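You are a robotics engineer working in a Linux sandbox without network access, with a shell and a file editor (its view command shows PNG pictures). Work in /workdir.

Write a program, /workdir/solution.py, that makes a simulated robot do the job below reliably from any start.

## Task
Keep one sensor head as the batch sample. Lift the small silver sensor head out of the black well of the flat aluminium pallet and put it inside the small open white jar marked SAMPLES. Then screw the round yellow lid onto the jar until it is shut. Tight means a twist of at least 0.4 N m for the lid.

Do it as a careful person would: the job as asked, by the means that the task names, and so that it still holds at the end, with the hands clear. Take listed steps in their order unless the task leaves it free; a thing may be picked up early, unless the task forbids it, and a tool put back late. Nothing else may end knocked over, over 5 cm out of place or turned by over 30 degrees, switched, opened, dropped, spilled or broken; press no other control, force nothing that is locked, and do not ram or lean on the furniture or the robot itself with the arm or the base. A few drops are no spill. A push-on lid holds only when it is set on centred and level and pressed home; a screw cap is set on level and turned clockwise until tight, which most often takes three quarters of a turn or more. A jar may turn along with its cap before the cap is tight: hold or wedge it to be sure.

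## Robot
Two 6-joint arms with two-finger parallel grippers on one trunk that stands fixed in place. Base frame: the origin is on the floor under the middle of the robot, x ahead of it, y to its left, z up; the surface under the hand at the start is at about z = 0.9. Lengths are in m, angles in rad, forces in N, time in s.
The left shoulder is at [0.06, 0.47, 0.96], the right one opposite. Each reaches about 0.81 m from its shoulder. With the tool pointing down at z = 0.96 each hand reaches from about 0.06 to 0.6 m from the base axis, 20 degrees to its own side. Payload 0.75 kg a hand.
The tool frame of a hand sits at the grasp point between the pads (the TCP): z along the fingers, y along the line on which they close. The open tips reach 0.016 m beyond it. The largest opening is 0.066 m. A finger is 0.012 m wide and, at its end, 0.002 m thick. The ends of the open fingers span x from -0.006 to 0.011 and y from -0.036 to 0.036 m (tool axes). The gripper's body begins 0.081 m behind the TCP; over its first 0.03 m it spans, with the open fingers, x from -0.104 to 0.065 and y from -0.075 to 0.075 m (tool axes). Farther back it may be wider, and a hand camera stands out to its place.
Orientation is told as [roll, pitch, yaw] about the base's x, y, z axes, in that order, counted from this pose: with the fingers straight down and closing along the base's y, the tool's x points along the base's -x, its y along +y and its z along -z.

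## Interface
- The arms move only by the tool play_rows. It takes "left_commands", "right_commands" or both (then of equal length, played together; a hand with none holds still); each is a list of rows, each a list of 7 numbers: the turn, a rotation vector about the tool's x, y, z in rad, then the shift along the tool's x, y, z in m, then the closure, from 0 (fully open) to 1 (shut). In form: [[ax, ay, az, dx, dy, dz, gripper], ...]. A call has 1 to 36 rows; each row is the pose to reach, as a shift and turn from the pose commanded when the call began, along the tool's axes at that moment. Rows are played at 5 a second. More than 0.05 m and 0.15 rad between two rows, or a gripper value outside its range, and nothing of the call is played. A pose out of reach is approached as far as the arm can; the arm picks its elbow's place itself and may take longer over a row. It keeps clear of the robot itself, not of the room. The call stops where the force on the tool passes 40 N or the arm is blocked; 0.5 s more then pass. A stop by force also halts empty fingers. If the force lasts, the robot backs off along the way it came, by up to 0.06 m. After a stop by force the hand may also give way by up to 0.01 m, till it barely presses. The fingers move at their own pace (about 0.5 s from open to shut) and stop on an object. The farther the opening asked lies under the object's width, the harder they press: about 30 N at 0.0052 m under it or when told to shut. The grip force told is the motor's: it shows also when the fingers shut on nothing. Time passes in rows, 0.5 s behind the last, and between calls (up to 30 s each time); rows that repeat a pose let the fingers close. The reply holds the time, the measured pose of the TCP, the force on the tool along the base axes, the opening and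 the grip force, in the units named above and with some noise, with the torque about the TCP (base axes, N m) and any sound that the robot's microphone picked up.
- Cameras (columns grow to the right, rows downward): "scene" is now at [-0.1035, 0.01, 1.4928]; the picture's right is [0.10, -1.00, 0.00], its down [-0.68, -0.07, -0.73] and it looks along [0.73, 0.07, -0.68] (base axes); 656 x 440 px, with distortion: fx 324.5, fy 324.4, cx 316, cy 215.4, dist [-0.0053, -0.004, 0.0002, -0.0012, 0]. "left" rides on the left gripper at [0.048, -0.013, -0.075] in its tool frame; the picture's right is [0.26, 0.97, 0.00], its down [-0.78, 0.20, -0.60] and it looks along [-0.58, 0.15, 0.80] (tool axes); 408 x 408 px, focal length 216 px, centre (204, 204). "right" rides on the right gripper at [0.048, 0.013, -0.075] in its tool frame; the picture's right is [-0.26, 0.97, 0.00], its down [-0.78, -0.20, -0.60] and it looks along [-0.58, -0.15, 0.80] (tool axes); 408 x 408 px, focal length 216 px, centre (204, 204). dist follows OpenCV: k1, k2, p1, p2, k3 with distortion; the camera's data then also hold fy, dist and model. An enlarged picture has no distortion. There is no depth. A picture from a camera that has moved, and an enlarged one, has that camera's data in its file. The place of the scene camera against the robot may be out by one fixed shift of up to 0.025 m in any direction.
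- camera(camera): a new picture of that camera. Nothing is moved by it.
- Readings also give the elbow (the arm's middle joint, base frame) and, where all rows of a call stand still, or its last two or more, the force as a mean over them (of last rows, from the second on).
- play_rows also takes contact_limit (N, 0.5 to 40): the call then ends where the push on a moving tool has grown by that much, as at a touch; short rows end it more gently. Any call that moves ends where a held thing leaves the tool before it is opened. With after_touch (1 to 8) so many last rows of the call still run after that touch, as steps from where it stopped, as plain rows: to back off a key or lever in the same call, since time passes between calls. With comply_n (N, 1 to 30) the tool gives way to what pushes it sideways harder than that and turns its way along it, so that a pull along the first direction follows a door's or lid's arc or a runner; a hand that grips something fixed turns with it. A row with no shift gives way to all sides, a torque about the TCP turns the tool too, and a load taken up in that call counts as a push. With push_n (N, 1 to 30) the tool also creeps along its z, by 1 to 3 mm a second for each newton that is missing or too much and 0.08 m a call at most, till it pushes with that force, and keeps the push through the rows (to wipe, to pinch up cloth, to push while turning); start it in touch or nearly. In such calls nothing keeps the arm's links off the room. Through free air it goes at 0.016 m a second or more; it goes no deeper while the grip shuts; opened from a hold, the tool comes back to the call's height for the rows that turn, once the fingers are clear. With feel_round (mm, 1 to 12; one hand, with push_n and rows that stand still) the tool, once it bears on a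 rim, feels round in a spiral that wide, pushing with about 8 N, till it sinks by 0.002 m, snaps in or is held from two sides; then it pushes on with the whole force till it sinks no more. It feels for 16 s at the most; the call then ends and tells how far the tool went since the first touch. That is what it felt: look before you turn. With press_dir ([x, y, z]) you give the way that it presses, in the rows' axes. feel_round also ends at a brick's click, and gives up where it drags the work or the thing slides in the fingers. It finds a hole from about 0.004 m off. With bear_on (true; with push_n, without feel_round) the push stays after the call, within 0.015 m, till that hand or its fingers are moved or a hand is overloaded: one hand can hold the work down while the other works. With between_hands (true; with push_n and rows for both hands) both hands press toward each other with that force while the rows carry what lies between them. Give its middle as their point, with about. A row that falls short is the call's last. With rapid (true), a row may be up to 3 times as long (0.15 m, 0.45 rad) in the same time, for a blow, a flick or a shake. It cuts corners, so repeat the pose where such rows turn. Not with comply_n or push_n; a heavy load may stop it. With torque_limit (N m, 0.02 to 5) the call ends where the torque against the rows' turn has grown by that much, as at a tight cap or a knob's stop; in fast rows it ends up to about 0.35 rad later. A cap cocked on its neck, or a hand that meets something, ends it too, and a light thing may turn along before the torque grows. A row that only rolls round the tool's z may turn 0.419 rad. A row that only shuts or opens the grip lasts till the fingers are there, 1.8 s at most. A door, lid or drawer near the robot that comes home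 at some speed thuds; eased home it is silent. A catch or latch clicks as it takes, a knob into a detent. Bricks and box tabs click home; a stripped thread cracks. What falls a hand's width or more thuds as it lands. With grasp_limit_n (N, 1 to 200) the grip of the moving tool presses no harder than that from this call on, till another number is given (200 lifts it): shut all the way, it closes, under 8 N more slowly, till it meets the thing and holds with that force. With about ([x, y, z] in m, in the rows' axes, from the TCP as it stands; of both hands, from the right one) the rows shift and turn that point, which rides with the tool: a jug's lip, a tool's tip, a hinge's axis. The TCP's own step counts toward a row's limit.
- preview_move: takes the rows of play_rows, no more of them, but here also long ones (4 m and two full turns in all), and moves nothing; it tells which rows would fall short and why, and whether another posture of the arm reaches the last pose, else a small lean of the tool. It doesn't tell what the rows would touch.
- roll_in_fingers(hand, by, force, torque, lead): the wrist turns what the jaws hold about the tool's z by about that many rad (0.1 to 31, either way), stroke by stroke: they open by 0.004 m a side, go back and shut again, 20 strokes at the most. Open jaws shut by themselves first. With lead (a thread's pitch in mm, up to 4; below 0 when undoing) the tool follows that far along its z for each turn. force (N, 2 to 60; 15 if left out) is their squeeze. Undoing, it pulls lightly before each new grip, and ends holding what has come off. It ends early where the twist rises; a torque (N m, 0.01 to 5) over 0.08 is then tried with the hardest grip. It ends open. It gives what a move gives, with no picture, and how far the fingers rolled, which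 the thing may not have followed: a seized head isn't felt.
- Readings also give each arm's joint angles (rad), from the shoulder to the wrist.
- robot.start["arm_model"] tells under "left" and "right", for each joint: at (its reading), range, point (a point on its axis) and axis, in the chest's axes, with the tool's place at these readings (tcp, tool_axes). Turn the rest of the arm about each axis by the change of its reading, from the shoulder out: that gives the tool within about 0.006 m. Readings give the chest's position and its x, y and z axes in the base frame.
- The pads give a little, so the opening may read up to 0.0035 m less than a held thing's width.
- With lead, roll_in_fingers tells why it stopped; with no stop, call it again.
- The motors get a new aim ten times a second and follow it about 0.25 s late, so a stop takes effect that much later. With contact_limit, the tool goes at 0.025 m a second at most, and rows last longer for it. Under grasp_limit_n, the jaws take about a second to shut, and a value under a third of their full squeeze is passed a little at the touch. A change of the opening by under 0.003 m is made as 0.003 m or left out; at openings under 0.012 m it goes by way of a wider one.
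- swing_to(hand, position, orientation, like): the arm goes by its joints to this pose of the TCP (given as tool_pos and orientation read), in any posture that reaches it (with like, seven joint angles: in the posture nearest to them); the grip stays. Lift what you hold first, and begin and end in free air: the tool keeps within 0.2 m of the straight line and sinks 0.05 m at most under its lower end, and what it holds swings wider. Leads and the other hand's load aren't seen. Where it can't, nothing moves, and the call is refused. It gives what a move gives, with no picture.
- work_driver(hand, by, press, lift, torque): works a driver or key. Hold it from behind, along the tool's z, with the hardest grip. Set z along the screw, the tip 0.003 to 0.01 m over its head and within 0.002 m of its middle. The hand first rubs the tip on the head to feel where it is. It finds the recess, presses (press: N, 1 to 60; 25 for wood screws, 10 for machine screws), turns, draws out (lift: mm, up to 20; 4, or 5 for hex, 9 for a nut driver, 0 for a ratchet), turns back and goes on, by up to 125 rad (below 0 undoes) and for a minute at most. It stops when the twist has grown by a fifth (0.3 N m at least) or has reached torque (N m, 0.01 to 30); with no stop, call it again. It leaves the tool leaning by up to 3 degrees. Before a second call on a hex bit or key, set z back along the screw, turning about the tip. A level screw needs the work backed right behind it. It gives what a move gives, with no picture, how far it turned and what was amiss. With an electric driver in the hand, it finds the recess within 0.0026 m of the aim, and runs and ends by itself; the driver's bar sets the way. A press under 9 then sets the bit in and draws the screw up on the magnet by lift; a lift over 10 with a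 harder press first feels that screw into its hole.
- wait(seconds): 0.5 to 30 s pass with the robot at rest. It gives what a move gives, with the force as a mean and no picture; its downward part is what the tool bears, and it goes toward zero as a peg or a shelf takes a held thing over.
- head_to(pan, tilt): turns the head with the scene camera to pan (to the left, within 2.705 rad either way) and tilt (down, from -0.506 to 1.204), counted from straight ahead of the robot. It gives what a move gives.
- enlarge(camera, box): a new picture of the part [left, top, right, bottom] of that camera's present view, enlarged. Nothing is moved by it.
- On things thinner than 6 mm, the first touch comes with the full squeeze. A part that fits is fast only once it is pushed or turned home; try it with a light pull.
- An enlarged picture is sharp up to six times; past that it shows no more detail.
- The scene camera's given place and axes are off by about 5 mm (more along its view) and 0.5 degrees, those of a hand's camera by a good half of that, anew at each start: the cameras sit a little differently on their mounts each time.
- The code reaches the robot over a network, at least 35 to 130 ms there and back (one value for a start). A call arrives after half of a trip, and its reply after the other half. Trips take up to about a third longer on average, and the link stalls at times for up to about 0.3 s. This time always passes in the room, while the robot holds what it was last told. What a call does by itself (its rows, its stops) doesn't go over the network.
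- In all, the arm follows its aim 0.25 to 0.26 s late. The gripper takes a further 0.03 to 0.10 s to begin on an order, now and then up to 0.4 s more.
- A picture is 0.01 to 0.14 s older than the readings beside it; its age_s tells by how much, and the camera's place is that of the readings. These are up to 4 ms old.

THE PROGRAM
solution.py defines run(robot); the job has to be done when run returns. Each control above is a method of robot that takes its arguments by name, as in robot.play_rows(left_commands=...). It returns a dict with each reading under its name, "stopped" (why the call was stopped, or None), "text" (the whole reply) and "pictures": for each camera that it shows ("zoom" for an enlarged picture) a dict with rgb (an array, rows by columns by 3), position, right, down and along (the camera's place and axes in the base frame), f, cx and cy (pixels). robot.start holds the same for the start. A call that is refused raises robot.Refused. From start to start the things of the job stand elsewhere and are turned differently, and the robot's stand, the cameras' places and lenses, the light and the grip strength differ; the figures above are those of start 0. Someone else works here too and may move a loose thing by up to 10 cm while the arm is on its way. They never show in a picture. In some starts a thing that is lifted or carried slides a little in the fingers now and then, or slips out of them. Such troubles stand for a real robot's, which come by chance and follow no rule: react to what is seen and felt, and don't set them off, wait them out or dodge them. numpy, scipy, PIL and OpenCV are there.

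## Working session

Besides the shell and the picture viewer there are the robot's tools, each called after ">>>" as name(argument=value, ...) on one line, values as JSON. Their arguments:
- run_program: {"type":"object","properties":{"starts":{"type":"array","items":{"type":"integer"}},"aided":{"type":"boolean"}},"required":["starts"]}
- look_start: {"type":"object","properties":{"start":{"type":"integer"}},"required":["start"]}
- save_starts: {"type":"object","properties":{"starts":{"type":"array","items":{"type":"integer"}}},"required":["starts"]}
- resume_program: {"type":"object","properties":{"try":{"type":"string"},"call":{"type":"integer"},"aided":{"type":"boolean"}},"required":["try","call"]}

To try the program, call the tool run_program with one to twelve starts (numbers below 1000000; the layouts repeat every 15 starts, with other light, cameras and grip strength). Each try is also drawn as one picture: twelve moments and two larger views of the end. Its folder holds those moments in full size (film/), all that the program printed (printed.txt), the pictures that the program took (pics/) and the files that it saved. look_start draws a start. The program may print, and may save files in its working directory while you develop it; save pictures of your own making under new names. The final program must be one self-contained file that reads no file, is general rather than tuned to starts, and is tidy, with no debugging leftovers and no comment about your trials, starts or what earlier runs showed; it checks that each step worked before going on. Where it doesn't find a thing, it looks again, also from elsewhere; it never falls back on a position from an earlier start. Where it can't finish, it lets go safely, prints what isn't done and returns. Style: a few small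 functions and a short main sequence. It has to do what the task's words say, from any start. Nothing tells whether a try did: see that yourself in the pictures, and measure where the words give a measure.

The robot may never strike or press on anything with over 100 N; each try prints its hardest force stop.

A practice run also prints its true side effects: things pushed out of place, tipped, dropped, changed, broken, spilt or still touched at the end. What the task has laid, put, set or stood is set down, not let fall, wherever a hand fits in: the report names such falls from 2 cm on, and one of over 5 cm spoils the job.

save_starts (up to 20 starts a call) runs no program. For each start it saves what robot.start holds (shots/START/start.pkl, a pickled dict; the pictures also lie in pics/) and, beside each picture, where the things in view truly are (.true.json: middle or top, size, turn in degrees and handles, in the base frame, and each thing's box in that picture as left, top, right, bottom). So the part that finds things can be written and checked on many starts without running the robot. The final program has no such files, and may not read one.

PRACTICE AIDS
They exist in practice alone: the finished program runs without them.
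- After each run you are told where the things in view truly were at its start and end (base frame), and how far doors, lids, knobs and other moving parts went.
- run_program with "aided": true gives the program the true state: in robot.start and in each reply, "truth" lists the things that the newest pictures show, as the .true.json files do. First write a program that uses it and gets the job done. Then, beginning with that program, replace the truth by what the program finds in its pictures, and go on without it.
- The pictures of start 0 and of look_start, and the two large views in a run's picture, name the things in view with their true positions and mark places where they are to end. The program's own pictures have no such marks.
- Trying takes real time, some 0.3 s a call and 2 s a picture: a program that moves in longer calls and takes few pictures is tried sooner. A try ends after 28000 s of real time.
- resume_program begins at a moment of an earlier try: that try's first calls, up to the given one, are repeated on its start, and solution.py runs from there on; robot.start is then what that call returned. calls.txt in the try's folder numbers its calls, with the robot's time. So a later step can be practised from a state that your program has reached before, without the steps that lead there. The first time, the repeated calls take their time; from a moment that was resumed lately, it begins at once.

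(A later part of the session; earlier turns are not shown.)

```bash
cd /workdir; cat final/f2.py
```

```text
# The robot


class Arm:
    """One arm and its camera. Poses are levelled by what the camera sees; moves allow for the joints' friction."""

    def __init__(self, robot, name, readings):
        self.robot, self.name, self.readings = robot, name, readings
        model = robot.start["arm_model"][name]
        origin, chest = np.array(robot.start["chest position"]), np.array(robot.start["chest axes"])
        self.zero = np.array(model["at"])[JOINTS]
        self.pivots = np.array(model["point"])[JOINTS] @ chest + origin
        self.axes = unit(np.array(model["axis"])[JOINTS] @ chest)
        self.tool = np.array(model["tcp"]) @ chest + origin, rot(rotvec((np.array(model["tool_axes"]) @ chest).T))
        self.shoulder, self.aim, self.closure = self.pivots[1], self.zero, 0.0
        self.lead = np.array([[-4, -50, -6, -4, -4, -4], [4, 5, 6, 4, 4, 4]]) / 1000
        self.skew, self.table, self.tips = np.eye(3), TABLE, {}
        self.mount = in_frame(robot.start["pictures"][name], self.place, self.facing)
        self.load, self.taken, self.stopped = None, None, False

    def __getitem__(self, reading):
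        return np.array(self.readings[f"{self.name}_{reading}"])

    @property
    def place(self):
        return self["tool_pos"]

    @property
    def facing(self):
        return self.skew.T @ Rotation.from_euler("xyz", self["orientation"]).as_matrix() @ DOWN_POSE

    @property
    def joints(self):
        return self.inverse(self.place, self.facing, self["joint angles"][JOINTS])

    @property
    def twist(self):
        """The clockwise torque that the wrist puts on what it holds."""
        return -self["moment"] @ self.skew @ self.facing[:, 2]

    @property
    def holding(self):
        return bool(self.load and self["width"] > 0.006)

    def point(self, offset):
        """Where this point of the tool is."""
        return self.place + self.facing @ offset

    def forward(self, joints):
        """The tool's place, its axes and the Jacobian at these joint angles."""
        turn, shift, axes, pivots = np.eye(3), np.zeros(3), [], []
        for axis, pivot, step in zip(self.axes, self.pivots, rot(self.axes * (joints - self.zero)[:, None])):
            axes.append(turn @ axis)
            pivots.append(turn @ pivot + shift)
            shift, turn = shift + turn @ (pivot - step @ pivot), turn @ step
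        place = turn @ self.tool[0] + shift
        return place, turn @ self.tool[1], np.hstack([np.cross(axes, place - np.array(pivots)), axes]).T

    def inverse(self, place, facing, joints):
        """The joint angles, near those given, that put the tool in this pose."""
        for _ in range(40):
            here, turn, jacobian = self.forward(joints)
            miss = np.r_[place - here, rotvec(self.skew @ facing @ turn.T)]
            if np.abs(miss).max() < 1e-5:
                break
            step = np.linalg.solve(jacobian.T @ jacobian + 1e-5 * np.eye(6), jacobian.T @ miss)
            joints = joints + step * min(1, 0.3 / np.abs(step).max())
        return joints

    def wrist(self, place, facing):
        """The way from the shoulder to the wrist in this pose."""
        return place - WRIST * self.skew @ facing[:, 2] - self.shoulder

    def overreach(self, place, facing):
        """How far this pose lies beyond the reach in which the arm can be steered well, measured level."""
        wrist = self.wrist(place, facing)
        return np.linalg.norm(wrist[..., :2], axis=-1) - np.sqrt(STRETCH ** 2 - wrist[..., 2] ** 2)

    def within_reach(self, place, facing):
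        return place - max(0, self.overreach(place, facing) - 0.015) * unit(self.wrist(place, facing) * [1, 1, 0])

    def reaching(self, places, facings):
        """The first of these attitudes in which the arm reaches the places, else the last."""
        return next((facing for facing in facings if np.max(self.overreach(places, facing)) < 0), facings[-1])

    def heading(self, place):
        """The direction from the shoulder to this place."""
        return np.arctan2(*(place - self.shoulder)[1::-1])

    def leaning(self, place, lean):
        """A hand that leans back toward its shoulder with its camera on top, clear of the last joint's stop."""
        return attitude(self.heading(place) + np.pi + (0.35 if self.name == "right" else -0.35), lean)

    def play(self, aims, hold=1):
        """Send the joints through these aims, as rows of the tool, and stay at the last for so many rows."""
        path = [self.aim]
        for aim in aims:
            (p0, r0, _), (p1, r1, _) = self.forward(path[-1]), self.forward(aim)
            count = 1 + int(max(np.linalg.norm(p1 - p0) / 0.045, np.linalg.norm(rotvec(r0.T @ r1)) / 0.135))
            path += list(np.linspace(path[-1], aim, count + 1)[1:])
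        path = path[1:] + path[-1:] * hold
        for part in (path[first:first + 36] for first in range(0, len(path), 36)):
            origin, axes, _ = self.forward(self.aim)
            rows = [np.r_[rotvec(axes.T @ turn), axes.T @ (place - origin), self.closure].tolist()
                    for place, turn, _ in map(self.forward, part)]
            self.readings.update(self.robot.play_rows(**{self.name + "_commands": rows}))
            self.aim = part[-1]
            if self.readings["stopped"]:
                self.aim, self.stopped = self.joints, True
                raise Trouble(self.readings["stopped"])
            check(self.holding or not self.load, f"the {self.load} has slipped out of the fingers")

    def swing(self, place, facing):
        orientation = Rotation.from_matrix(self.skew @ facing @ DOWN_POSE).as_euler("xyz").tolist()
        self.readings.update(self.robot.swing_to(hand=self.name, position=place.tolist(), orientation=orientation,
                                                 like=self["joint angles"].tolist()))
        self.aim, self.stopped = self.inverse(place, facing, self.joints), False

    def move(self, place, facing, step=0.03):
        """Go along a straight line. Each joint's aim leads it by enough to overcome its friction."""
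        here, joints, place = self.place, self.joints, self.within_reach(place, facing)
        start, goal = joints, self.inverse(place, facing, joints)
        goal[5] = np.clip((goal[5] + np.pi) % (2 * np.pi) - np.pi, -3, 3)
        count = 1 + int(max(np.linalg.norm(place - here) / step, np.abs(goal - start).max() / 0.11))
        lead, since, way, aims = self.aim - joints, joints, np.zeros(6), []
        for part in np.arange(1, count + 1) / count:
            between = start + part * (goal - start)
            ahead = self.inverse(here + part * (place - here), self.skew.T @ self.forward(between)[1], between)
            moving = np.abs(ahead - since) > 0.0012
            way, since = np.where(moving, np.sign(ahead - since), way), np.where(moving, ahead, since)
            needed = np.select([way < 0, way > 0], self.lead, lead)
            aims += [joints + needed] * int(np.abs(needed - lead).max() > 0.02) + [ahead + needed]
            joints, lead = ahead, needed
        self.play(aims)
        self.learn(way)

    def learn(self, way):
        """Note how far the joints that were sent this way have stayed behind their aims."""
        self.lead = np.clip(np.where([way < 0, way > 0], self.aim - self.joints, self.lead), *LEAD_LIMITS)

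    def nudge(self, place, within):
        """Take out a small error by the shoulder and the wrist alone. Returns which way each joint was sent."""
        joints, step = self.joints, np.zeros(6)
        jacobian = self.forward(joints)[2][:3]
        step[[1, 3, 4]] = np.clip(np.linalg.solve(jacobian[:, [1, 3, 4]], place - self.place), -0.04, 0.04)
        matters = np.abs(step) * np.linalg.norm(jacobian, axis=0) > within * np.array([1, 1.5, 1, 0.6, 0.6, 1])
        way = np.sign(step) * matters
        if way.any():
            self.play([np.select([way < 0, way > 0], joints + step + self.lead, self.aim)])
        return way

    def adjust(self, place, within):
        for _ in range(4):
            self.learn(self.nudge(place, within))

    def settle(self, place, facing, within, step=0.03):
        """Move, then take out what the readings show to be left over."""
        place = self.within_reach(place, facing)
        for _ in range(3):
            self.move(place, facing, step)
            near = np.linalg.norm((self.place - place) * [1, 1, 0.4]) < 0.004
            if near and np.linalg.norm(rotvec(self.facing @ facing.T)) < 0.025:
                break
        self.adjust(place, within)

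    def rest(self):
        """Aim each joint at the middle of its friction, so that it doesn't creep on."""
        self.play([self.joints + self.lead.mean(0)])

    def travel(self, place, facing):
        """Move in free air, first rising till what the hand holds would pass over the jar."""
        if self.place[2] < self.table + 0.08:
            self.move(np.r_[self.place[:2], self.table + 0.09], self.facing, step=0.012)
        self.move(place, facing)

    def lower(self, place, give):
        """Go down to place in short steps; stop when the shoulder presses and the tool stays behind by give."""
        for height in np.linspace(self.place[2], place[2], 2 + int(abs(self.place[2] - place[2]) / 0.0025))[1:]:
            self.nudge(np.r_[place[:2], height], 0.0009)
            if self.place[2] - height > give and (self.aim - self.joints)[1] > 0.006:
                break

    def roll(self, angle):
        """Turn the last joint alone; clockwise from behind is positive."""
        self.play([self.aim - [0, 0, 0, 0, 0, angle]])

    def grip(self, width):
        self.closure, self.load = float(np.clip(1 - width / OPENING, 0, 1)), None
        self.play([self.aim], hold=2)

    def seize(self, thing, width):
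        """Shut the fingers, and see that they have stopped at the thing's width."""
        self.taken = self.place, self.facing
        self.grip(0)
        if abs(self["width"] + 0.0015 - width) > 0.004:
            self.grip(width + 0.02)
            raise Trouble(f"the fingers have missed the {thing}")
        self.load = thing

    def set_down(self, place, facing):
        """Lower what the hand holds till it stands, with the tool at about this place; let go and rise clear."""
        if self.holding:
            with suppress(Trouble):
                self.settle(place + 0.004 * UP, facing, within=0.003, step=0.01)
                self.lower(place - 0.005 * UP, give=0.002)
        self.grip(self["width"] + 0.025 if self.holding else OPENING)
        self.move(self.place + 0.05 * UP, facing, step=0.012)

    def put_back(self):
        self.travel(self.taken[0] + 0.08 * UP, self.taken[1])
        self.set_down(*self.taken)

    def park(self):
        """Out of the way; a hand that holds something waits over where it took it."""
        place, facing = (self.taken[0] + 0.08 * UP, self.taken[1]) if self.holding else (PARKED[self.name], DOWN_POSE)
        if np.linalg.norm(self.place - place) > 0.03:
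            self.travel(place, facing)

    def fingers(self):
        """A convex shape round each finger."""
        finger = FINGER + [0, self["width"] / 2, 0]
        return [self.place + finger * [1, side, 1] @ self.facing.T for side in (-1, 1)]

    def mounted(self, pic):
        """The picture with its camera where it truly is against the fingers and the vertical."""
        axes = {axis: pic[axis] @ self.skew for axis in CAMERA_AXES}
        return dict(pic, position=self.point(self.mount["position"]), **axes)

    def look(self):
        """A whole picture, with the fingers painted out."""
        pic = self.mounted(self.robot.camera(camera=self.name)["pictures"][self.name])
        return dict(pic, rgb=np.where(covered(pic, self.fingers())[..., None], 255, pic["rgb"]))

    def zoom(self, point, radius):
        """An enlarged picture of what lies round this point."""
        return self.mounted(enlarge(self.robot, self.name, self.mount, (point - self.place) @ self.facing, radius))

    def level(self, top, axis, height):
        """Take the vertical and the table's height from a thing that stands on it. Returns its top as levelled."""
        self.skew = self.skew @ rot(np.cross(UP, axis))
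        top = self.place + rot(np.cross(axis, UP)) @ (top - self.place)
        self.table = top[2] - height
        return top

    def calibrate(self):
        """Find the camera's place on its mount from where it sees the open fingertips. Tells whether it is known."""
        missing = [side for side in (-1, 1) if self.tips.get(side) is None]
        for side in missing:
            pic = self.zoom(self.point([0.003, side * 0.035, 0.011]), 0.018)
            self.tips[side] = fit_fingertip(in_frame(pic, self.place, self.facing), side, self["width"])
        known = all(tip is not None for tip in self.tips.values())
        if known and missing:
            sight = [0.0035, 0, 0.016] - self.mount["position"]
            spread = (self.tips[1] - self.tips[-1])[1] / self["width"]
            self.mount["position"] += spread * sight - (self.tips[1] + self.tips[-1]) / 2
        return known


class Cell:
    """The two arms, where the tops of the things were last seen, and which steps are done."""

    def __init__(self, robot):
        readings = dict(robot.start)
        self.robot, self.left, self.right = robot, Arm(robot, "left", readings), Arm(robot, "right", readings)
        self.arms = self.left, self.right
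        self.tops, self.done, self.jar_home = {}, set(), None
        self.head_taken = self.head_missed = False
        self.lid_asides = cycle(0.0006 * np.array([[0, 0, 0], [0, 0, 0], [1, 0, 0], [-1, 0, 0], [0, 1, 0], [0, -1, 0]]))

    def note(self, thing, top):
        for same in JARS if thing in JARS else [thing]:
            self.tops[same] = top + (HEIGHT[same] - HEIGHT[thing]) * UP

    def watch_jar(self, top):
        """The jar belongs where a hand first sees it, or where someone else then puts it.

        That first sight also shows by how much the head's camera is out."""
        change = (top - self.tops.get("jar", top)) * [1, 1, 0]
        if self.jar_home is None and np.linalg.norm(change) < 0.05:
            self.tops = {thing: place + change for thing, place in self.tops.items()}
        if self.jar_home is None or np.linalg.norm(change) > 0.035:
            self.jar_home = top

    def survey(self, thing):
        """Where the head's camera sees the thing: a list of one place, or of none."""
        for arm in self.arms:
            arm.park()
        spot, scene = THINGS[thing][0], self.robot.camera(camera="scene")["pictures"]["scene"]
        for y in (-0.13, 0.13) if thing == "sensor head" else (0.13, -0.13):
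            middle = np.array([0.42, y, TABLE + HEIGHT[thing]])
            top = spot(enlarge(self.robot, "scene", scene, middle, 0.22), middle, 0.17)
            if top is not None:
                return [top]
        return []

    def guesses(self, thing):
        """Where to look: round where the thing was, round where the head's camera sees it, all over the work area."""
        around = np.array([[0, 0, 0], [0.05, 0, 0], [0, -0.06, 0], [0, 0.06, 0]])
        if thing in self.tops:
            yield from self.tops[thing] + around
        for top in self.survey(thing):
            yield from top + around
        for y, x in product((-0.25, -0.1, 0.05, 0.2), (0.33, 0.46)):
            yield np.array([x, y, TABLE + JAR_H])

    def sight(self, arm, thing, near, search=False):
        """The middle of the thing's top and its axis by this arm's camera, or None."""
        spot, fit, radius, heights = THINGS[thing]
        if search:
            near = spot(arm.look(), np.r_[near[:2], arm.table], 0.12, heights)
        found = None if near is None else fit(arm.zoom(near, radius), near)
        if found is None:
            return None if search else self.sight(arm, thing, near, search=True)
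        top, axis = found
        if thing != "sensor head" and (abs(top[2] - arm.table - HEIGHT[thing]) > 0.02 or axis[2] < 0.97):
            return None
        if thing in ("lid", "jar"):
            top = arm.level(top, axis, HEIGHT[thing])
        if thing in JARS:
            self.watch_jar(top)
        self.note(thing, top)
        return top, axis

    def find(self, arm, *things):
        """Bring the arm near one of these things, which share a place. Returns which it is, its top and its axis."""
        (self.left if arm is self.right else self.right).park()
        if not arm.holding and arm.closure:
            arm.grip(OPENING)
        for near in self.guesses(things[0]):
            facing = arm.leaning(near, 0.55)
            arm.travel(near - facing @ HOVER, facing)
            for thing in things if arm.calibrate() else ():
                found = self.sight(arm, thing, near, search=True)
                if found:
                    return thing, *found
        raise Trouble(f"the {things[0]} can't be found")

    def follow(self, arm, thing, within=0.015):
        """A new look at the thing, which should still be about where it was."""
        before = self.tops[thing]
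        found = self.sight(arm, thing, before)
        check(found and np.linalg.norm((found[0] - before)[:2]) < within, f"the {thing} isn't where it was")
        return found[0]

    def hover(self, arm, thing, facing):
        """Take up the working attitude well over the thing, and look from there."""
        arm.travel(self.tops[thing] - facing @ HOVER, facing)
        return self.follow(arm, thing, within=0.03)

    def close_in(self, arm, thing, facing, pinch):
        """Bring this point of the tool just over the thing, looking again on the way down."""
        top = self.hover(arm, thing, facing)
        for gap in (0.04, 0.014, 0.014, 0.014):
            arm.settle(top + gap * UP - facing @ pinch, facing, within=gap / 12, step=0.015)
            before, top = top, self.follow(arm, thing)
            if gap < 0.02 and np.linalg.norm((top - before) * [1, 1, 0.3]) < 0.002:
                break
        check(np.linalg.norm((arm.point(pinch) - top)[:2]) < 0.006, f"the {thing} is out of reach")
        return top

    def take(self, arm, thing, facing, pinch, depth, width):
        """Shut the fingers on the thing, this deep under its top."""
        top = self.close_in(arm, thing, facing, pinch)
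        arm.settle(top - depth * UP - facing @ pinch, facing, within=0.0012, step=0.008)
        arm.seize(thing, width)
        return top

    def recover(self):
        """Note where a thing has slipped out, and give a stopped arm a known command again."""
        for arm in self.arms:
            if arm.load and not arm.holding:
                self.note(arm.load, np.r_[arm.place[:2], self.tops[arm.load][2]])
                arm.grip(OPENING)
            if arm.stopped:
                arm.travel(np.r_[arm.place[:2], arm.table + 0.14], arm.facing)
                arm.swing(arm.place, arm.facing)

    def withdraw(self):
        """Set down whatever is still held, and take the hands clear."""
        for arm in self.arms * 2:
            with suppress(Trouble, self.robot.Refused):
                self.recover()
                if arm.holding:
                    arm.put_back()
                arm.park()
```

```bash
cd /workdir; cat final/f1.py
```

```text
"""Put the sensor head into the sample jar and screw the lid on tight.

The right hand lifts the head out of the pallet's well and lets it go inside the jar's mouth. The left hand sets the
lid on the neck and starts the thread. It then tilts the jar so that the right hand can hold its body, and turns the
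lid till the wrist feels it tight. The head's camera tells roughly where things are; the hands' cameras steer the rest.
"""
from contextlib import suppress
from itertools import cycle, product

import cv2
import numpy as np
from scipy.ndimage import map_coordinates
from scipy.optimize import least_squares
from scipy.spatial.transform import Rotation

# The parts and the bench (m). The jar has a yellow ring below its neck; the head has a dark window in its top.
LID_R, LID_H = 0.0217, 0.012
JAR_R, JAR_H, SHUT_H = 0.026, 0.048, 0.052
MOUTH_R, NECK_R, RING_R = 0.0165, 0.0192, 0.022
RING_DROP, RING_EDGE_DROP = 0.0115, 0.0128
HEAD_SIZE = np.array([0.021, 0.013, 0.010])
WINDOW = np.array([[0.35, 4.15, 0], [-8.55, 4.15, 0], [-8.55, -4.15, 0], [0.35, -4.15, 0]]) / 1000
TABLE, TABLE_FRONT, WELL_H = 0.9, 0.34, 0.016

# The hands, in the tool's frame (m).
OPENING = 0.066
FINGER = np.array([[11, -2, 18], [-4, -2, 18], [11, 5, 18], [-30, -2, -60], [32, 50, -55], [-30, 50, -60]]) / 1000
FINGERTIP = np.array([[-3.9, 0, 4], [-1.6, 0, 16], [8.5, 0, 16], [8.5, 1.6, 16], [10.5, 8.3, 4]]) / 1000
FINGERTIP_PINCH, AXIS_PINCH = np.array([0.003, 0, 0.012]), np.array([0.0005, 0, 0.012])
HOVER = np.array([0.035, 0, 0.1])

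# The arms: the joints that move, the hand's length, the farthest that the wrist goes from the shoulder, and the least
# and the most by which a joint's aim may lead it (rad) when its angle falls and when it rises.
JOINTS, WRIST, STRETCH = [0, 1, 3, 4, 5, 6], 0.2, 0.57
LEAD_LIMITS = np.array([[[-15, -110, -30, -15, -20, -15], [-15, -10, -30, -15, -20, -15]],
                        [[15, -15, 20, 15, 15, 15], [15, 20, 20, 15, 15, 15]]]) / 1000
PARKED = {"left": np.array([0.28, 0.36, 1.13]), "right": np.array([0.28, -0.38, 1.13])}

# Tightening: the jar's tilt (rad) and the wrist's torque (N m), which has to cover its own friction too.
TILT, FIRM_TWIST, FULL_TWIST = 0.49, 0.52, 0.74

ATTEMPTS = 20
UP, DOWN_POSE = np.array([0.0, 0.0, 1.0]), np.diag([-1.0, 1.0, -1.0])
CAMERA_AXES = ("right", "down", "along")


class Trouble(Exception):
    """A step hasn't worked; it may be tried again."""


def check(condition, complaint):
    if not condition:
        raise Trouble(complaint)


# Geometry


def unit(v):
    return v / np.linalg.norm(v, axis=-1, keepdims=True)


def rot(vector):
    return Rotation.from_rotvec(vector).as_matrix()


def rotvec(matrix):
    return Rotation.from_matrix(matrix).as_rotvec()


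def attitude(yaw, lean=0.0):
    """Tool axes with the tool's -x toward yaw and the fingers leaning from plumb toward its +x."""
    return rot(yaw * UP) @ DOWN_POSE @ rot([0, lean, 0])


def axis_of(x):
    """The axis of a round thing, from the two slopes that follow its place in x."""
    return unit(np.array([x[3], x[4], 1.0]))


def circle(centre, axis, radius, n=90):
    """Points and tangents of a circle; seen from above, its edge normals point inward."""
    u = unit(np.cross([0, 1, 0], axis))
    angle = np.linspace(0, 2 * np.pi, n, endpoint=False)[:, None]
    out = np.cos(angle) * u + np.sin(angle) * np.cross(axis, u)
    return centre + radius * out, np.cross(axis, out)


def lines(starts, ends):
    """Points and tangents of straight edges."""
    points = np.linspace(starts, ends, 16, axis=1)[:, 2:-2]
    return points.reshape(-1, 3), np.repeat(unit(ends - starts), 12, 0)


# Pictures


def project(pic, points):
    d = np.asarray(points) - pic["position"]
    depth = np.maximum(d @ pic["along"], 1e-3)
    return np.stack([pic["cx"] + pic["f"] * (d @ pic["right"]) / depth,
                     pic["cy"] + pic["f"] * (d @ pic["down"]) / depth], -1)


def in_frame(pic, origin, axes):
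    """The picture with its camera's place and axes told in another frame."""
    return dict(pic, position=(pic["position"] - origin) @ axes, **{axis: pic[axis] @ axes for axis in CAMERA_AXES})


def enlarge(robot, camera, pic, point, radius):
    size = np.array(pic["rgb"].shape[1::-1])
    half = int(np.clip(radius * pic["f"] / np.linalg.norm(point - pic["position"]), 34, size.min() // 2))
    u, v = np.clip(project(pic, point), half, size - half).astype(int).tolist()
    return robot.enlarge(camera=camera, box=[u - half, v - half, u + half, v + half])["pictures"]["zoom"]


def sample(image, uv):
    return map_coordinates(image, [uv[..., 1] - 0.5, uv[..., 0] - 0.5], order=1, mode="nearest")


def in_view(pic, uv, margin=2):
    return ((uv > margin) & (uv < np.array(pic["rgb"].shape[1::-1]) - margin)).all(-1)


def covered(pic, shapes):
    """Which pixels lie behind these convex shapes?"""
    mask = np.zeros(pic["rgb"].shape[:2], np.uint8)
    for shape in shapes:
        cv2.fillConvexPoly(mask, cv2.convexHull(project(pic, shape).astype(np.int32)), 1)
    return mask > 0


def brightness(pic, blur=1.0):
    """Log brightness, so that contrasts don't depend on the light."""
    return cv2.GaussianBlur(np.log(pic["rgb"].astype(np.float32).mean(2) + 10), (0, 0), blur)


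def yellowness(pic, blur=1.0, relative=True):
    rgb = cv2.GaussianBlur(pic["rgb"].astype(np.float32), (0, 0), blur)
    level = np.minimum(rgb[..., 0], rgb[..., 1])
    return (level - rgb[..., 2]) / (rgb[..., 0] + 25 if relative else 150)


def top_view(pic, image, centre, half, step, turn=0.0):
    """The image laid out on the level plane through centre, with the grid of places that it covers."""
    ticks = np.arange(-half, half, step)
    grid = centre + np.stack(np.broadcast_arrays(ticks[:, None], ticks[None], 0.0), -1) @ rot(turn * UP).T
    uv = project(pic, grid)
    view = sample(image, uv)
    view[~in_view(pic, uv, 0)] = np.median(view)
    return view, grid


def ring_mean(view, inner, outer, part=None):
    """Mean of a millimetre top view over a ring round each place; part: over that sixth of the ring alone."""
    n = int(outer / 0.001) + 1
    i, j = np.mgrid[-n:n + 1, -n:n + 1]
    kernel = np.clip(np.hypot(i, j) - 1000 * inner + 0.5, 0, 1) * np.clip(1000 * outer - np.hypot(i, j) + 0.5, 0, 1)
    if part is not None:
        kernel *= np.cos(np.arctan2(j, i) - part * np.pi / 3) > 0.86
    return cv2.filter2D(view, -1, (kernel / kernel.sum()).astype(np.float32))


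def best_place(scorer, near, heights, least):
    """The best-scoring place round near, tried at several heights; None if it scores too little."""
    found = []
    for height in heights:
        score, grid = scorer(near + height * UP)
        best = np.unravel_index(score.argmax(), score.shape)
        found.append((score[best], grid[best]))
    score, place = max(found, key=lambda f: f[0])
    return place if score > least else None


def edge_normals(pic, points, tangents):
    uv = project(pic, points)
    t = unit(project(pic, points + 1e-4 * tangents) - uv)
    return uv, np.stack([t[..., 1], -t[..., 0]], -1)


def find_edges(pic, image, least, points, tangents, reach):
    """For each model point: the steepest rise of the image across the edge, the normal (m a pixel), and if it's one."""
    uv, normal = edge_normals(pic, points, tangents)
    pixel = np.mean((points - pic["position"]) @ pic["along"]) / pic["f"]
    span = max(2.0, reach / pixel)
    steps = np.arange(-span - 1.5, span + 1.5, 0.25)
    profile = sample(image, uv[:, None] + steps[:, None] * normal[:, None])
    rise = np.nan_to_num(profile[:, 12:] - profile[:, :-12])
    best = rise.argmax(1)
    found = uv + steps[best + 6, None] * normal
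    good = (rise.max(1) > least) & (best > 0) & (best < rise.shape[1] - 1) & in_view(pic, found)
    return found, normal * pixel, good


def fit_edges(pic, edges, x, spread, reaches):
    """Fit the parameters x so that the model's edges lie on those of the picture.

    edges: (image, least rise, model), where model(x) gives points, tangents and which of them are visible.
    Returns x and, for each edge, the share of its points that lie on an edge of the picture."""
    def misses(x):
        return [((project(pic, model(x)[0]) - found) * normal).sum(1)[good] for model, found, normal, good in seen]

    def residuals(x):
        return np.concatenate([miss / (0.2 * reach) for miss in misses(x)] + [0.3 * (x - prior) / spread])

    prior = x = np.array(x, float)
    for reach in reaches:
        seen = []
        for image, least, model in edges:
            points, tangents, visible = model(x)
            found, normal, good = find_edges(pic, image, least, points, tangents, reach)
            seen.append((model, found, normal, good & visible))
        x = least_squares(residuals, x, loss="cauchy", x_scale=spread, max_nfev=25).x
    return x, [np.sum(np.abs(miss) < 0.5 * reach) / len(good) for miss, (*_, good) in zip(misses(x), seen)]


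def search_edges(pic, edges, x, half):
    """x with its first two parameters changed, by up to half, so that the model meets as much edge as it can."""
    grid, score = np.mgrid[-half:half:0.0004, -half:half:0.0004, 0:1].reshape(3, -1).T, 0
    for image, least, model in edges:
        points, tangents, visible = model(x)
        uv, normal = edge_normals(pic, points + grid[:, None], tangents)
        rise = np.nan_to_num(sample(image, uv + 4 * normal) - sample(image, uv - 4 * normal))
        score = score + (np.clip(rise / (4 * least), -1, 1) * visible).sum(1)
    return np.r_[x[:2] + grid[score.argmax(), :2], x[2:]]


# The things in the pictures. spot_... searches a wide area and fit_... measures from close by; both may give None.


def spot_lid(pic, near, half, heights=(0,)):
    """Top of the lid: a yellow disc with no yellow round it."""
    def scorer(centre):
        view, grid = top_view(pic, yellow, centre, half + 0.03, 0.001)
        inside = np.min([ring_mean(view, 0, 0.020, part) for part in range(6)] + [ring_mean(view, 0, 0.008)], 0)
        return inside - 0.5 * ring_mean(view, 0.0225, 0.027) - ring_mean(view, 0.034, 0.04), grid

    yellow = np.clip(yellowness(pic) / 0.5, 0, 1) * np.clip(yellowness(pic, relative=False) / 0.5, 0, 1)
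    return best_place(scorer, near, heights, least=0.55)


def fit_lid(pic, top):
    """Centre of the lid's top and its axis."""
    def rim(x):
        return *circle(x[:3], axis_of(x), LID_R), True

    edges, spread = [(yellowness(pic, relative=False), 0.05, rim)], [0.02, 0.02, 0.02, 0.1, 0.1]
    x, (share,) = fit_edges(pic, edges, [*top, 0, 0], spread, (0.004, 0.002, 0.001, 0.0005))
    return (x[:3], axis_of(x)) if share > 0.6 else None


def fit_raised_lid(pic, top, axis=UP, height=SHUT_H - JAR_H + RING_EDGE_DROP, in_front=()):
    """The same for a lid off the table, by its outline. On the jar, the jar's yellow ring adds to its height."""
    def outline(x):
        points, tangents = circle(x[:3], axis_of(x), LID_R)
        side_shows = np.sum(np.cross(tangents, axis_of(x)) * (pic["position"] - points), axis=1) > 0
        return points - np.outer(side_shows, height * axis_of(x)), tangents, True

    yellow = np.where(covered(pic, in_front), np.nan, yellowness(pic, relative=False))
    edges, spread = [(yellow, 0.08, outline)], [0.01, 0.01, 0.01, 0.1, 0.1]
    x, (share,) = fit_edges(pic, edges, [*top, *axis[:2] / axis[2]], spread, (0.004, 0.002, 0.001, 0.0005))
    return (x[:3], axis_of(x)) if share > 0.5 else None


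def spot_tilted_lid(pic, top, axis):
    """Top of the lid on the tilted jar, by the outline of its yellow."""
    rim, out = circle(top, axis, LID_R, 36)[0], circle(0 * UP, axis, 0.002, 36)[0]
    near = unit(out) @ unit(np.cross(axis, np.cross(pic["position"] - top, axis)))
    outline = rim - np.outer(near > 0, (SHUT_H - JAR_H + RING_EDGE_DROP + 0.001) * axis)
    across, ray = out - 0.002 * np.outer(near, axis), top - pic["position"]
    grid = np.mgrid[-0.03:0.03:0.001, -0.03:0.03:0.001, -0.012:0.02:0.003].reshape(3, -1).T
    grid = grid @ [[1, 0, 0], [0, 1, 0], ray / ray[2]]
    yellow = np.clip(yellowness(pic) / 0.4, 0, 1)
    inside, outside, middle = (sample(yellow, project(pic, points + grid[:, None])).mean(1)
                               for points in (outline - across / 2, outline + across / 2, (rim + top) / 2))
    score = inside - outside + middle
    return top + grid[score.argmax()] if score.max() > 1.3 else None


def spot_jar(pic, near, half, heights=(0,)):
    """Mouth of the jar: a bright rim round a darker hole, with a yellow ring below it."""
    def scorer(centre):
        view, grid = top_view(pic, bright, centre, half + 0.03, 0.001)
        rim = [ring_mean(view, 0.017, 0.019, part) - ring_mean(view, 0.011, 0.015, part) for part in range(6)]
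        below = top_view(pic, yellow, centre - RING_DROP * UP, half + 0.03, 0.001)[0]
        ring = ring_mean(below, 0.019, 0.022) - ring_mean(below, 0.025, 0.03) - ring_mean(below, 0, 0.015)
        return np.clip(np.clip(rim, -0.4, 0.4).mean(0), 0, None) / 0.4 * np.clip(ring / 0.3, 0, 1), grid

    bright, yellow = brightness(pic, 0.5), np.clip(yellowness(pic, 0.5) / 0.4, 0, 1)
    return best_place(scorer, near, heights, least=0.3)


def jar_edges(pic, mouth, in_front=()):
    """The edge of the jar's mouth and both edges of its yellow ring. in_front: shapes that hide a part of them."""
    def edge(radius, drop, sign):
        def model(x):
            points, tangents = circle(x[:3] - drop * axis_of(x), axis_of(x), radius)
            rays = points - pic["position"]
            level = pic["position"] + rays * (x[2] - pic["position"][2]) / rays[:, 2:]
            return points, sign * tangents, np.linalg.norm(level - x[:3], axis=1) > (NECK_R + 0.0005 if drop else 0)
        return model

    yellow, bright = yellowness(pic), brightness(pic)
    white = np.percentile(sample(bright, project(pic, circle(mouth, UP, 0.018)[0])), 85)
    bright, hidden = np.exp(2 * np.minimum(bright - white, 0.15)), covered(pic, in_front)
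    bright[hidden] = yellow[hidden] = np.nan
    return [(bright, 0.05, edge(MOUTH_R, 0, -1)),
            (yellow, 0.08, edge(NECK_R, RING_DROP, -1)), (yellow, 0.08, edge(RING_R, RING_EDGE_DROP, 1))]


def fit_jar(pic, mouth):
    """Centre of the jar's mouth and its axis."""
    edges, spread = jar_edges(pic, mouth), [0.02, 0.02, 0.02, 0.1, 0.1]
    x, shares = fit_edges(pic, edges, [*mouth, 0, 0], spread, (0.0025, 0.0015, 0.0008, 0.0005))
    return (x[:3], axis_of(x)) if shares[0] > 0.6 and shares[2] > 0.25 else None


def fit_hidden_jar(pic, edges, mouth):
    """Centre of the upright jar's mouth, by what shows of these edges."""
    x = search_edges(pic, edges, np.r_[mouth, 0, 0], 0.008)
    x, shares = fit_edges(pic, edges, x, [0.005, 0.005, 0.001, 1e-4, 1e-4], (0.0015, 0.0008, 0.0005))
    return x[:3] if max(shares) > 0.14 else None


def jar_filled(pic, mouth):
    """Do sharp edges show on the jar's plain floor?"""
    view, grid = top_view(pic, brightness(pic), mouth - 0.036 * UP, 0.025, 0.0004)
    neck = np.all([covered(pic, [circle(mouth - drop * UP, UP, MOUTH_R - 0.002)[0]]) for drop in (0, 0.014)], 0)
    slope = np.hypot(*np.gradient(cv2.GaussianBlur(view, (0, 0), 1)))[sample(neck * 1.0, project(pic, grid)) > 0.99]
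    check(slope.size, "the jar's floor can't be seen")
    return np.percentile(slope, 97) > 0.08


def match_head(pic, near, half, shifts, step, turns, least):
    """Middle of the sensor head's top and its yaw, by its outline and dark window, on planes shifted from near."""
    red = cv2.GaussianBlur(np.log(pic["rgb"][..., 0].astype(np.float32) + 10), (0, 0), 0.6)
    size, found = np.round(HEAD_SIZE[:2] / step / 2.02).astype(int), []
    i, j = np.mgrid[1 - size[0]:size[0], 1 - size[1]:size[1]] * step
    from_window = np.maximum(np.abs(i - WINDOW[:, 0].mean()) - 0.0003, np.abs(j))
    face = np.interp(from_window, [0.0026, 0.0032, 0.0039, 0.0045], [0.4, 0, 0, 1]).astype(np.float32)
    inner = tuple(slice(n, -n) for n in size)
    for shift, yaw in product(shifts, np.linspace(0, 2 * np.pi, turns, endpoint=False)):
        view, grid = top_view(pic, red, near + shift, half + 0.012, step, yaw)
        edges = [cv2.blur(np.tanh(slope / 0.05), along)
                 for slope, along in zip(np.gradient(view), [(2 * size[1] - 3, 1), (1, 2 * size[0] - 3)])]
        sides = [np.roll(edges[k], side * size[k], k)[inner] for k in (0, 1) for side in (-1, 1)]
        window = cv2.matchTemplate(view, face, cv2.TM_CCOEFF_NORMED)[1:-1, 1:-1]
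        score = np.abs(sides).mean(0) * (1 + 2 * np.maximum(window, 0)) / 3
        best = np.unravel_index(score.argmax(), score.shape)
        found.append((score[best], grid[inner][best], yaw))
    score, top, yaw = max(found, key=lambda f: f[0])
    return (top, yaw) if score > least else None


def spot_head(pic, near, half, heights=(0,)):
    found = match_head(pic, near, half, np.outer(heights, UP), 0.0007 if half < 0.15 else 0.001, turns=24, least=0.55)
    return found and found[0]


def fit_head(pic, top):
    """Middle of the sensor head's top and the direction of its length. The window's size tells how far off it is."""
    def window(x):
        corners = x[:3] + WINDOW @ rot(x[3] * UP).T
        return *lines(corners, np.roll(corners, 1, 0)), True

    ray, light = top - pic["position"], np.exp(brightness(pic))
    found = match_head(pic, top, 0.012, np.outer([-WELL_H, 0, WELL_H], ray / ray[2]), 0.0004, turns=36, least=0.4)
    if found is None:
        return None
    edges, spread = [(light / np.percentile(light, 99), 0.05, window)], [0.02, 0.02, 0.02, 0.3]
    x, (share,) = fit_edges(pic, edges, np.r_[found], spread, (0.0012, 0.0008, 0.0004))
    return (x[:3], rot(x[3] * UP)[:, 0]) if share > 0.8 else None


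def beside_wall(pic, top, length):
    """Does the well's dark floor end close to one side of the head?"""
    sides = sample(brightness(pic, 4), project(pic, top + np.outer([-0.025, 0.025], np.cross(UP, length))))
    return abs(sides[0] - sides[1]) > 0.5


def fit_fingertip(pic, side, width):
    """How far a fingertip seems to lie from its place, along the tool's x and y. It needs a light ground."""
    corners = (FINGERTIP + [0, width / 2, 0]) * [1, side, 1]
    points, tangents = lines(corners[[0, 1, 3]], corners[[1, 2, 4]])
    edges = [(brightness(pic), 0.06, lambda x: (points + x, side * tangents, True))]
    x = search_edges(pic, edges, np.zeros(3), 0.009)
    x, (share,) = fit_edges(pic, edges, x, [0.02, 0.02, 0.02], (0.002, 0.0012, 0.0006))
    sight = [0.0035, side * width / 2, 0.016] + x - pic["position"]
    return x - sight * x[2] / sight[2] if share > 0.9 and abs(x[2]) < 0.016 else None


# For each thing: how to spot it, how to fit it, how wide a view that needs, and the heights of its top over the table.
THINGS = {"lid": (spot_lid, fit_lid, 0.035, LID_H + np.array([0, -0.01, 0.01])),
          "jar": (spot_jar, fit_jar, 0.04, JAR_H + np.array([0, -0.01, 0.01])),
          "shut jar": (spot_lid, fit_raised_lid, 0.035, SHUT_H + np.array([0, -0.01, 0.01])),
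          "sensor head": (spot_head, fit_head, 0.03, HEAD_SIZE[2] + np.array([WELL_H, 0]))}
HEIGHT = {thing: heights[0] for thing, (*_, heights) in THINGS.items()}
JARS = ("jar", "shut jar")
```

```bash
cd /workdir; ls runs | tail -30; cat dev/an32.py; cat dev/an31.py; python dev/an32.py runs/041_start109 160 240
```

```text
033_start80
033_start82
033_start83
033_start85
033_start86
033_start87
033_start88
033_start89
034_start100
034_start101
034_start102
034_start103
034_start104
034_start105
034_start106
034_start107
034_start108
034_start109
035_start102
036_start102
037_start102
038_start109
039_start109
040_start109
041_start102
041_start109
041_start90
041_start91
041_start92
041_start93
import pickle,sys,glob,numpy as np
from scipy.spatial.transform import Rotation as R
np.set_printoptions(precision=1,suppress=True,linewidth=200)
D=np.diag([-1.,1,-1])
run=sys.argv[1]
L=pickle.load(open(run+'/log.pkl','rb'))
if len(sys.argv)==2:
    for i,(n,kw,r) in enumerate(L):
        w=r.get('where','')
        if 'seize' in w or r.get('stopped'): print(i,w.replace('shut_jar/','').replace('/grip/play',''),'%.1f %.1f'%(1000*r['left_width'],1000*r['right_width']),r.get('stopped') or '')
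else:
    for i in range(int(sys.argv[2]),int(sys.argv[3])):
        n,kw,r=L[i]; w='/'.join(r.get('where','').split('/')[-4:]).replace('/play','')
        if 'left_tool_pos' not in r:
            print(i,n,w,[(t['name'][:6],t['centre'],t.get('tilt')) for t in r.get('truth') or [] if t['name'] in ('lid','sample jar','sensor head')]); continue
        F=R.from_euler('xyz',r['left_orientation']).as_matrix()@D
        print(i,w,'L',1000*np.array(r['left_tool_pos']),'R',1000*np.array(r['right_tool_pos']),'w %.1f %.1f'%(1000*r['left_width'],1000*r['right_width']),'tw %.2f'%(-np.array(r['left_moment'])@F[:,2]))
import pickle,sys,glob,numpy as np
from scipy.spatial.transform import Rotation as R
D=np.diag([-1.,1,-1])
for run in sorted(sum([glob.glob('/workdir/runs/%s*'%a) for a in sys.argv[1:]],[])):
    try: L=pickle.load(open(run+'/log.pkl','rb'))
    except Exception: continue
    out=[]; free=[]; g=None
    for i,(n,kw,r) in enumerate(L):
        if n!='play_rows' or 'left_commands' not in kw: continue
        rows=np.array(kw['left_commands'])
        if r['right_width']>0.04 and r['right_grasp_force']>10 and 0.03<r['left_width']<0.046 and 0.06<rows[-1,2]<0.15 and np.abs(rows[-1,3:6]).max()<1e-3:
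            F=R.from_euler('xyz',r['left_orientation']).as_matrix()@D
            t=-np.array(r['left_moment'])@F[:,2]
            out.append((t,np.array(r['right_moment'])@F[:,2],1000*r['right_width'],1000*r['left_width'])); g=(r['left_grasp_force'],r['right_grasp_force'])
    if not out: continue
    o=np.array(out); k=np.argmax(o[:,0]>0.4)
    print(run[-11:],'g%.0f/%.0f'%g,'free %.2f'%np.median(o[:max(k-3,1),0]),'|',' '.join('%.2f'%x for x in o[max(k-2,0):,0]),'| R %.2f'%o[-1,1],'wR %.1f>%.1f'%(o[0,2],o[-1,2]),'wL %.1f'%o[-1,3])
160 settle/adjust/nudge L [395.1  90.4 972.2] R [ 274.2 -384.5 1142.7] w 42.8 66.0 tw -0.11
161 shut_jar/tighten_lid/rest L [395.7  90.4 972.6] R [ 274.2 -384.5 1142.7] w 42.8 66.0 tw -0.02
162 tighten_lid/hold_tilted_jar/grip L [395.7  90.5 972.6] R [ 274.2 -384.5 1142.7] w 42.8 66.0 tw -0.01
163 hold_tilted_jar/settle/move L [395.9  90.8 972.6] R [ 375.5   -7.6 1023.2] w 42.8 66.0 tw -0.01
164 hold_tilted_jar/settle/move L [395.5  90.9 973. ] R [379.1  25.2 982.5] w 42.8 66.0 tw -0.04
165 settle/adjust/nudge L [395.5  91.  973. ] R [381.6  24.7 980.8] w 42.8 66.0 tw 0.01
166 enlarge tighten_lid/hold_tilted_jar/zoom/enlarge [('sensor', [0.395, 0.078, 0.925], 28), ('sample', [0.396, 0.075, 0.943], 28), ('lid', [0.398, 0.086, 0.965], 28)]
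167 hold_tilted_jar/settle/move L [395.5  91.  973. ] R [391.4  39.7 972.9] w 42.8 66.0 tw -0.03
168 settle/adjust/nudge L [395.6  91.1 973. ] R [394.3  37.8 971.8] w 42.8 66.0 tw -0.02
169 enlarge tighten_lid/hold_tilted_jar/zoom/enlarge [('sensor', [0.395, 0.078, 0.925], 28), ('sample', [0.396, 0.075, 0.943], 28), ('lid', [0.398, 0.086, 0.965], 28)]
170 hold_tilted_jar/settle/move L [395.6  91.1 973. ] R [401.   59.7 944.8] w 42.8 66.0 tw -0.03
171 settle/adjust/nudge L [395.6  91.2 973.1] R [397.5  60.3 945.2] w 42.8 66.0 tw -0.03
172 hold_tilted_jar/seize/grip L [395.6  91.2 973.1] R [396.6  60.5 944.6] w 42.8 50.7 tw 0.02
173 tighten_lid/turn_tight/roll L [395.3  91.4 972.9] R [396.2  60.7 944.5] w 42.8 50.7 tw 0.10
174 tighten_lid/turn_tight/roll L [395.2  91.4 972.8] R [396.   60.6 944.6] w 42.8 50.7 tw 0.13
175 tighten_lid/turn_tight/roll L [395.2  91.6 972.6] R [395.8  60.7 944.6] w 42.8 50.7 tw 0.09
176 tighten_lid/turn_tight/roll L [395.   91.7 972.5] R [395.5  60.9 944.7] w 42.8 50.7 tw 0.02
177 tighten_lid/turn_tight/roll L [394.9  91.8 972.5] R [395.5  61.  944.7] w 42.8 50.7 tw 0.16
178 tighten_lid/turn_tight/grip L [395.   91.6 972.7] R [395.4  61.  944.3] w 53.7 50.7 tw 0.01
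179 tighten_lid/turn_tight/roll L [395.7  91.1 973.1] R [395.3  60.9 944. ] w 53.7 50.7 tw -0.00
180 turn_tight/seize/grip L [395.1  91.2 973.1] R [395.   61.1 943.8] w 42.8 50.7 tw -0.01
181 tighten_lid/turn_tight/roll L [395.   91.2 973.1] R [395.   61.1 943.8] w 42.8 50.7 tw 0.04
182 tighten_lid/turn_tight/roll L [395.   91.1 973.1] R [395.1  61.1 943.9] w 42.8 50.7 tw 0.10
183 tighten_lid/turn_tight/roll L [394.8  91.1 973.1] R [395.1  61.1 943.9] w 42.8 50.7 tw 0.07
184 tighten_lid/turn_tight/roll L [394.8  90.9 973.1] R [395.3  61.1 943.9] w 42.8 50.7 tw 0.08
185 tighten_lid/turn_tight/roll L [394.6  91.  973.1] R [395.2  61.2 944. ] w 42.8 50.7 tw 0.08
186 tighten_lid/turn_tight/roll L [394.6  91.  973.1] R [395.4  61.2 944.1] w 42.8 50.7 tw 0.14
187 tighten_lid/turn_tight/roll L [394.6  90.9 973.1] R [395.5  61.2 944.2] w 42.8 50.7 tw 0.13
188 tighten_lid/turn_tight/grip L [394.7  90.8 973.3] R [395.5  61.1 944. ] w 53.7 50.7 tw -0.04
189 tighten_lid/turn_tight/roll L [395.3  90.5 973.6] R [395.2  60.8 943.4] w 53.7 50.7 tw -0.03
190 turn_tight/seize/grip L [395.5  91.  973.4] R [394.9  60.9 943.3] w 42.8 50.7 tw 0.03
191 tighten_lid/turn_tight/roll L [395.4  90.9 973.4] R [395.   60.9 943.3] w 42.8 50.7 tw 0.00
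192 tighten_lid/turn_tight/roll L [395.2  90.8 973.3] R [395.1  60.8 943.3] w 42.8 50.7 tw 0.06
193 tighten_lid/turn_tight/roll L [395.   90.7 973.1] R [395.2  60.8 943.2] w 42.8 50.7 tw 0.05
194 tighten_lid/turn_tight/roll L [394.4  90.5 972.9] R [395.2  60.7 943.1] w 42.8 50.7 tw -0.00
195 tighten_lid/turn_tight/roll L [394.2  90.5 972.9] R [395.2  60.7 943.1] w 42.8 50.7 tw 0.03
196 tighten_lid/turn_tight/roll L [394.1  90.6 972.8] R [395.3  60.7 943.2] w 42.8 50.7 tw 0.05
197 tighten_lid/turn_tight/roll L [393.9  90.7 972.9] R [395.2  60.9 943.2] w 42.8 50.7 tw 0.11
198 tighten_lid/turn_tight/grip L [394.1  90.6 973.1] R [395.2  60.8 943. ] w 53.7 50.7 tw 0.04
199 tighten_lid/turn_tight/roll L [395.   90.3 973.7] R [395.2  61.3 942.5] w 53.7 50.7 tw 0.01
200 turn_tight/seize/grip L [395.2  90.6 973.7] R [394.8  61.4 942.3] w 42.5 50.7 tw -0.01
201 tighten_lid/turn_tight/roll L [395.   90.5 973.7] R [394.9  61.4 942.3] w 42.5 50.7 tw 0.02
202 tighten_lid/turn_tight/roll L [394.7  90.4 973.6] R [394.9  61.4 942.3] w 42.5 50.7 tw 0.02
203 tighten_lid/turn_tight/roll L [394.6  90.3 973.5] R [395.1  61.3 942.3] w 42.5 50.7 tw 0.04
204 tighten_lid/turn_tight/roll L [394.2  90.1 973.4] R [395.2  61.3 942.3] w 42.5 50.7 tw 0.07
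205 tighten_lid/turn_tight/roll L [393.8  90.3 973.5] R [395.1  61.4 942.5] w 42.5 50.7 tw 0.02
206 tighten_lid/turn_tight/roll L [393.9  90.2 973.4] R [395.6  61.2 942.5] w 42.5 50.7 tw 0.11
207 tighten_lid/turn_tight/roll L [393.8  90.3 973.3] R [395.7  61.1 942.5] w 42.5 50.7 tw -0.00
208 tighten_lid/turn_tight/grip L [394.5  91.1 973. ] R [395.6  61.1 942.3] w 54.4 50.7 tw 0.05
209 tighten_lid/turn_tight/roll L [395.6  90.2 973.8] R [395.3  60.9 942.1] w 54.4 50.7 tw -0.05
210 turn_tight/seize/grip L [395.6  90.3 973.7] R [395.   61.  941.9] w 42.2 50.7 tw 0.05
211 tighten_lid/turn_tight/roll L [394.5  90.9 973.5] R [394.   61.5 941.8] w 42.2 50.7 tw 0.26
212 tighten_lid/turn_tight/roll L [394.4  90.8 973.6] R [394.1  61.5 941.8] w 42.2 50.7 tw 0.33
213 tighten_lid/turn_tight/roll L [394.4  90.7 973.6] R [394.2  61.5 941.9] w 42.2 50.7 tw 0.41
214 tighten_lid/turn_tight/roll L [394.3  90.5 973.8] R [394.3  61.5 941.9] w 42.2 50.7 tw 0.48
215 tighten_lid/turn_tight/roll L [394.5  90.6 973.7] R [394.5  61.4 942. ] w 42.2 50.7 tw 0.23
216 tighten_lid/turn_tight/roll L [394.5  90.7 973.7] R [394.5  61.5 942. ] w 42.2 50.7 tw 0.28
217 tighten_lid/turn_tight/roll L [394.2  89.7 974.2] R [394.8  61.3 941.9] w 42.2 50.7 tw 0.47
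218 tighten_lid/turn_tight/roll L [393.9  89.2 974.5] R [394.7  61.4 941.8] w 42.2 50.7 tw 0.56
219 tighten_lid/turn_tight/roll L [393.4  88.5 974.6] R [394.7  61.3 941.7] w 42.2 50.7 tw 0.23
220 tighten_lid/turn_tight/roll L [392.8  87.9 974.9] R [395.   61.2 941.6] w 42.2 50.7 tw 0.37
221 tighten_lid/turn_tight/roll L [392.4  87.4 975.1] R [395.3  60.9 941.5] w 42.2 50.7 tw 0.39
222 tighten_lid/turn_tight/roll L [392.   87.  975.2] R [395.7  60.6 941.4] w 42.2 50.7 tw 0.40
223 tighten_lid/turn_tight/roll L [391.7  87.1 975.3] R [396.   60.3 941.4] w 42.2 50.7 tw 0.46
224 tighten_lid/turn_tight/roll L [391.1  86.6 975.3] R [396.9  59.9 941.3] w 41.8 50.7 tw 0.29
225 tighten_lid/turn_tight/roll L [390.8  86.3 975.3] R [397.7  59.6 941.3] w 41.5 50.7 tw 0.40
226 tighten_lid/turn_tight/roll L [391.   86.5 975.2] R [398.4  58.9 941.1] w 41.5 50.7 tw 0.53
227 tighten_lid/turn_tight/roll L [389.6  86.  975.6] R [399.3  58.6 941.2] w 40.1 50.7 tw 0.20
228 tighten_lid/turn_tight/grip L [393.5  89.8 974.7] R [396.4  60.2 940.9] w 54.1 50.7 tw 0.06
229 tighten_lid/turn_tight/roll L [395.2  89.7 974.8] R [396.   60.2 940.6] w 54.1 50.7 tw -0.08
230 turn_tight/adjust/nudge L [393.5  90.6 973. ] R [395.9  60.2 940.1] w 54.1 50.7 tw -0.01
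231 turn_tight/adjust/nudge L [395.1  91.5 964.1] R [395.7  59.7 938.7] w 54.1 50.7 tw 0.03
232 turn_tight/adjust/nudge L [396.5  92.4 971.6] R [395.6  59.8 938.7] w 54.1 50.7 tw -0.04
233 turn_tight/adjust/nudge L [394.6  90.2 970.5] R [395.5  59.9 938.7] w 54.4 50.7 tw -0.05
234 tighten_lid/turn_tight/rest L [393.6  91.4 970.4] R [395.3  59.9 938.5] w 54.1 50.7 tw 0.04
235 turn_tight/seize/grip L [394.2  91.3 973.5] R [399.2  57.2 937.2] w 0.0 50.7 tw 0.07
236 turn_tight/seize/grip L [395.4  91.9 973.5] R [396.2  59.3 937.6] w 63.2 50.7 tw 0.09
237 shut_jar/tighten_lid/grip L [395.5  92.  973.6] R [396.1  59.4 937.6] w 63.2 66.0 tw 0.04
238 shut_jar/tighten_lid/move L [395.6  92.  973.7] R [384.5   8.3 982.3] w 63.2 66.0 tw 0.09
239 park/travel/move L [395.8  92.  973.8] R [ 276.7 -378.  1131.9] w 63.2 66.0 tw 0.03
```

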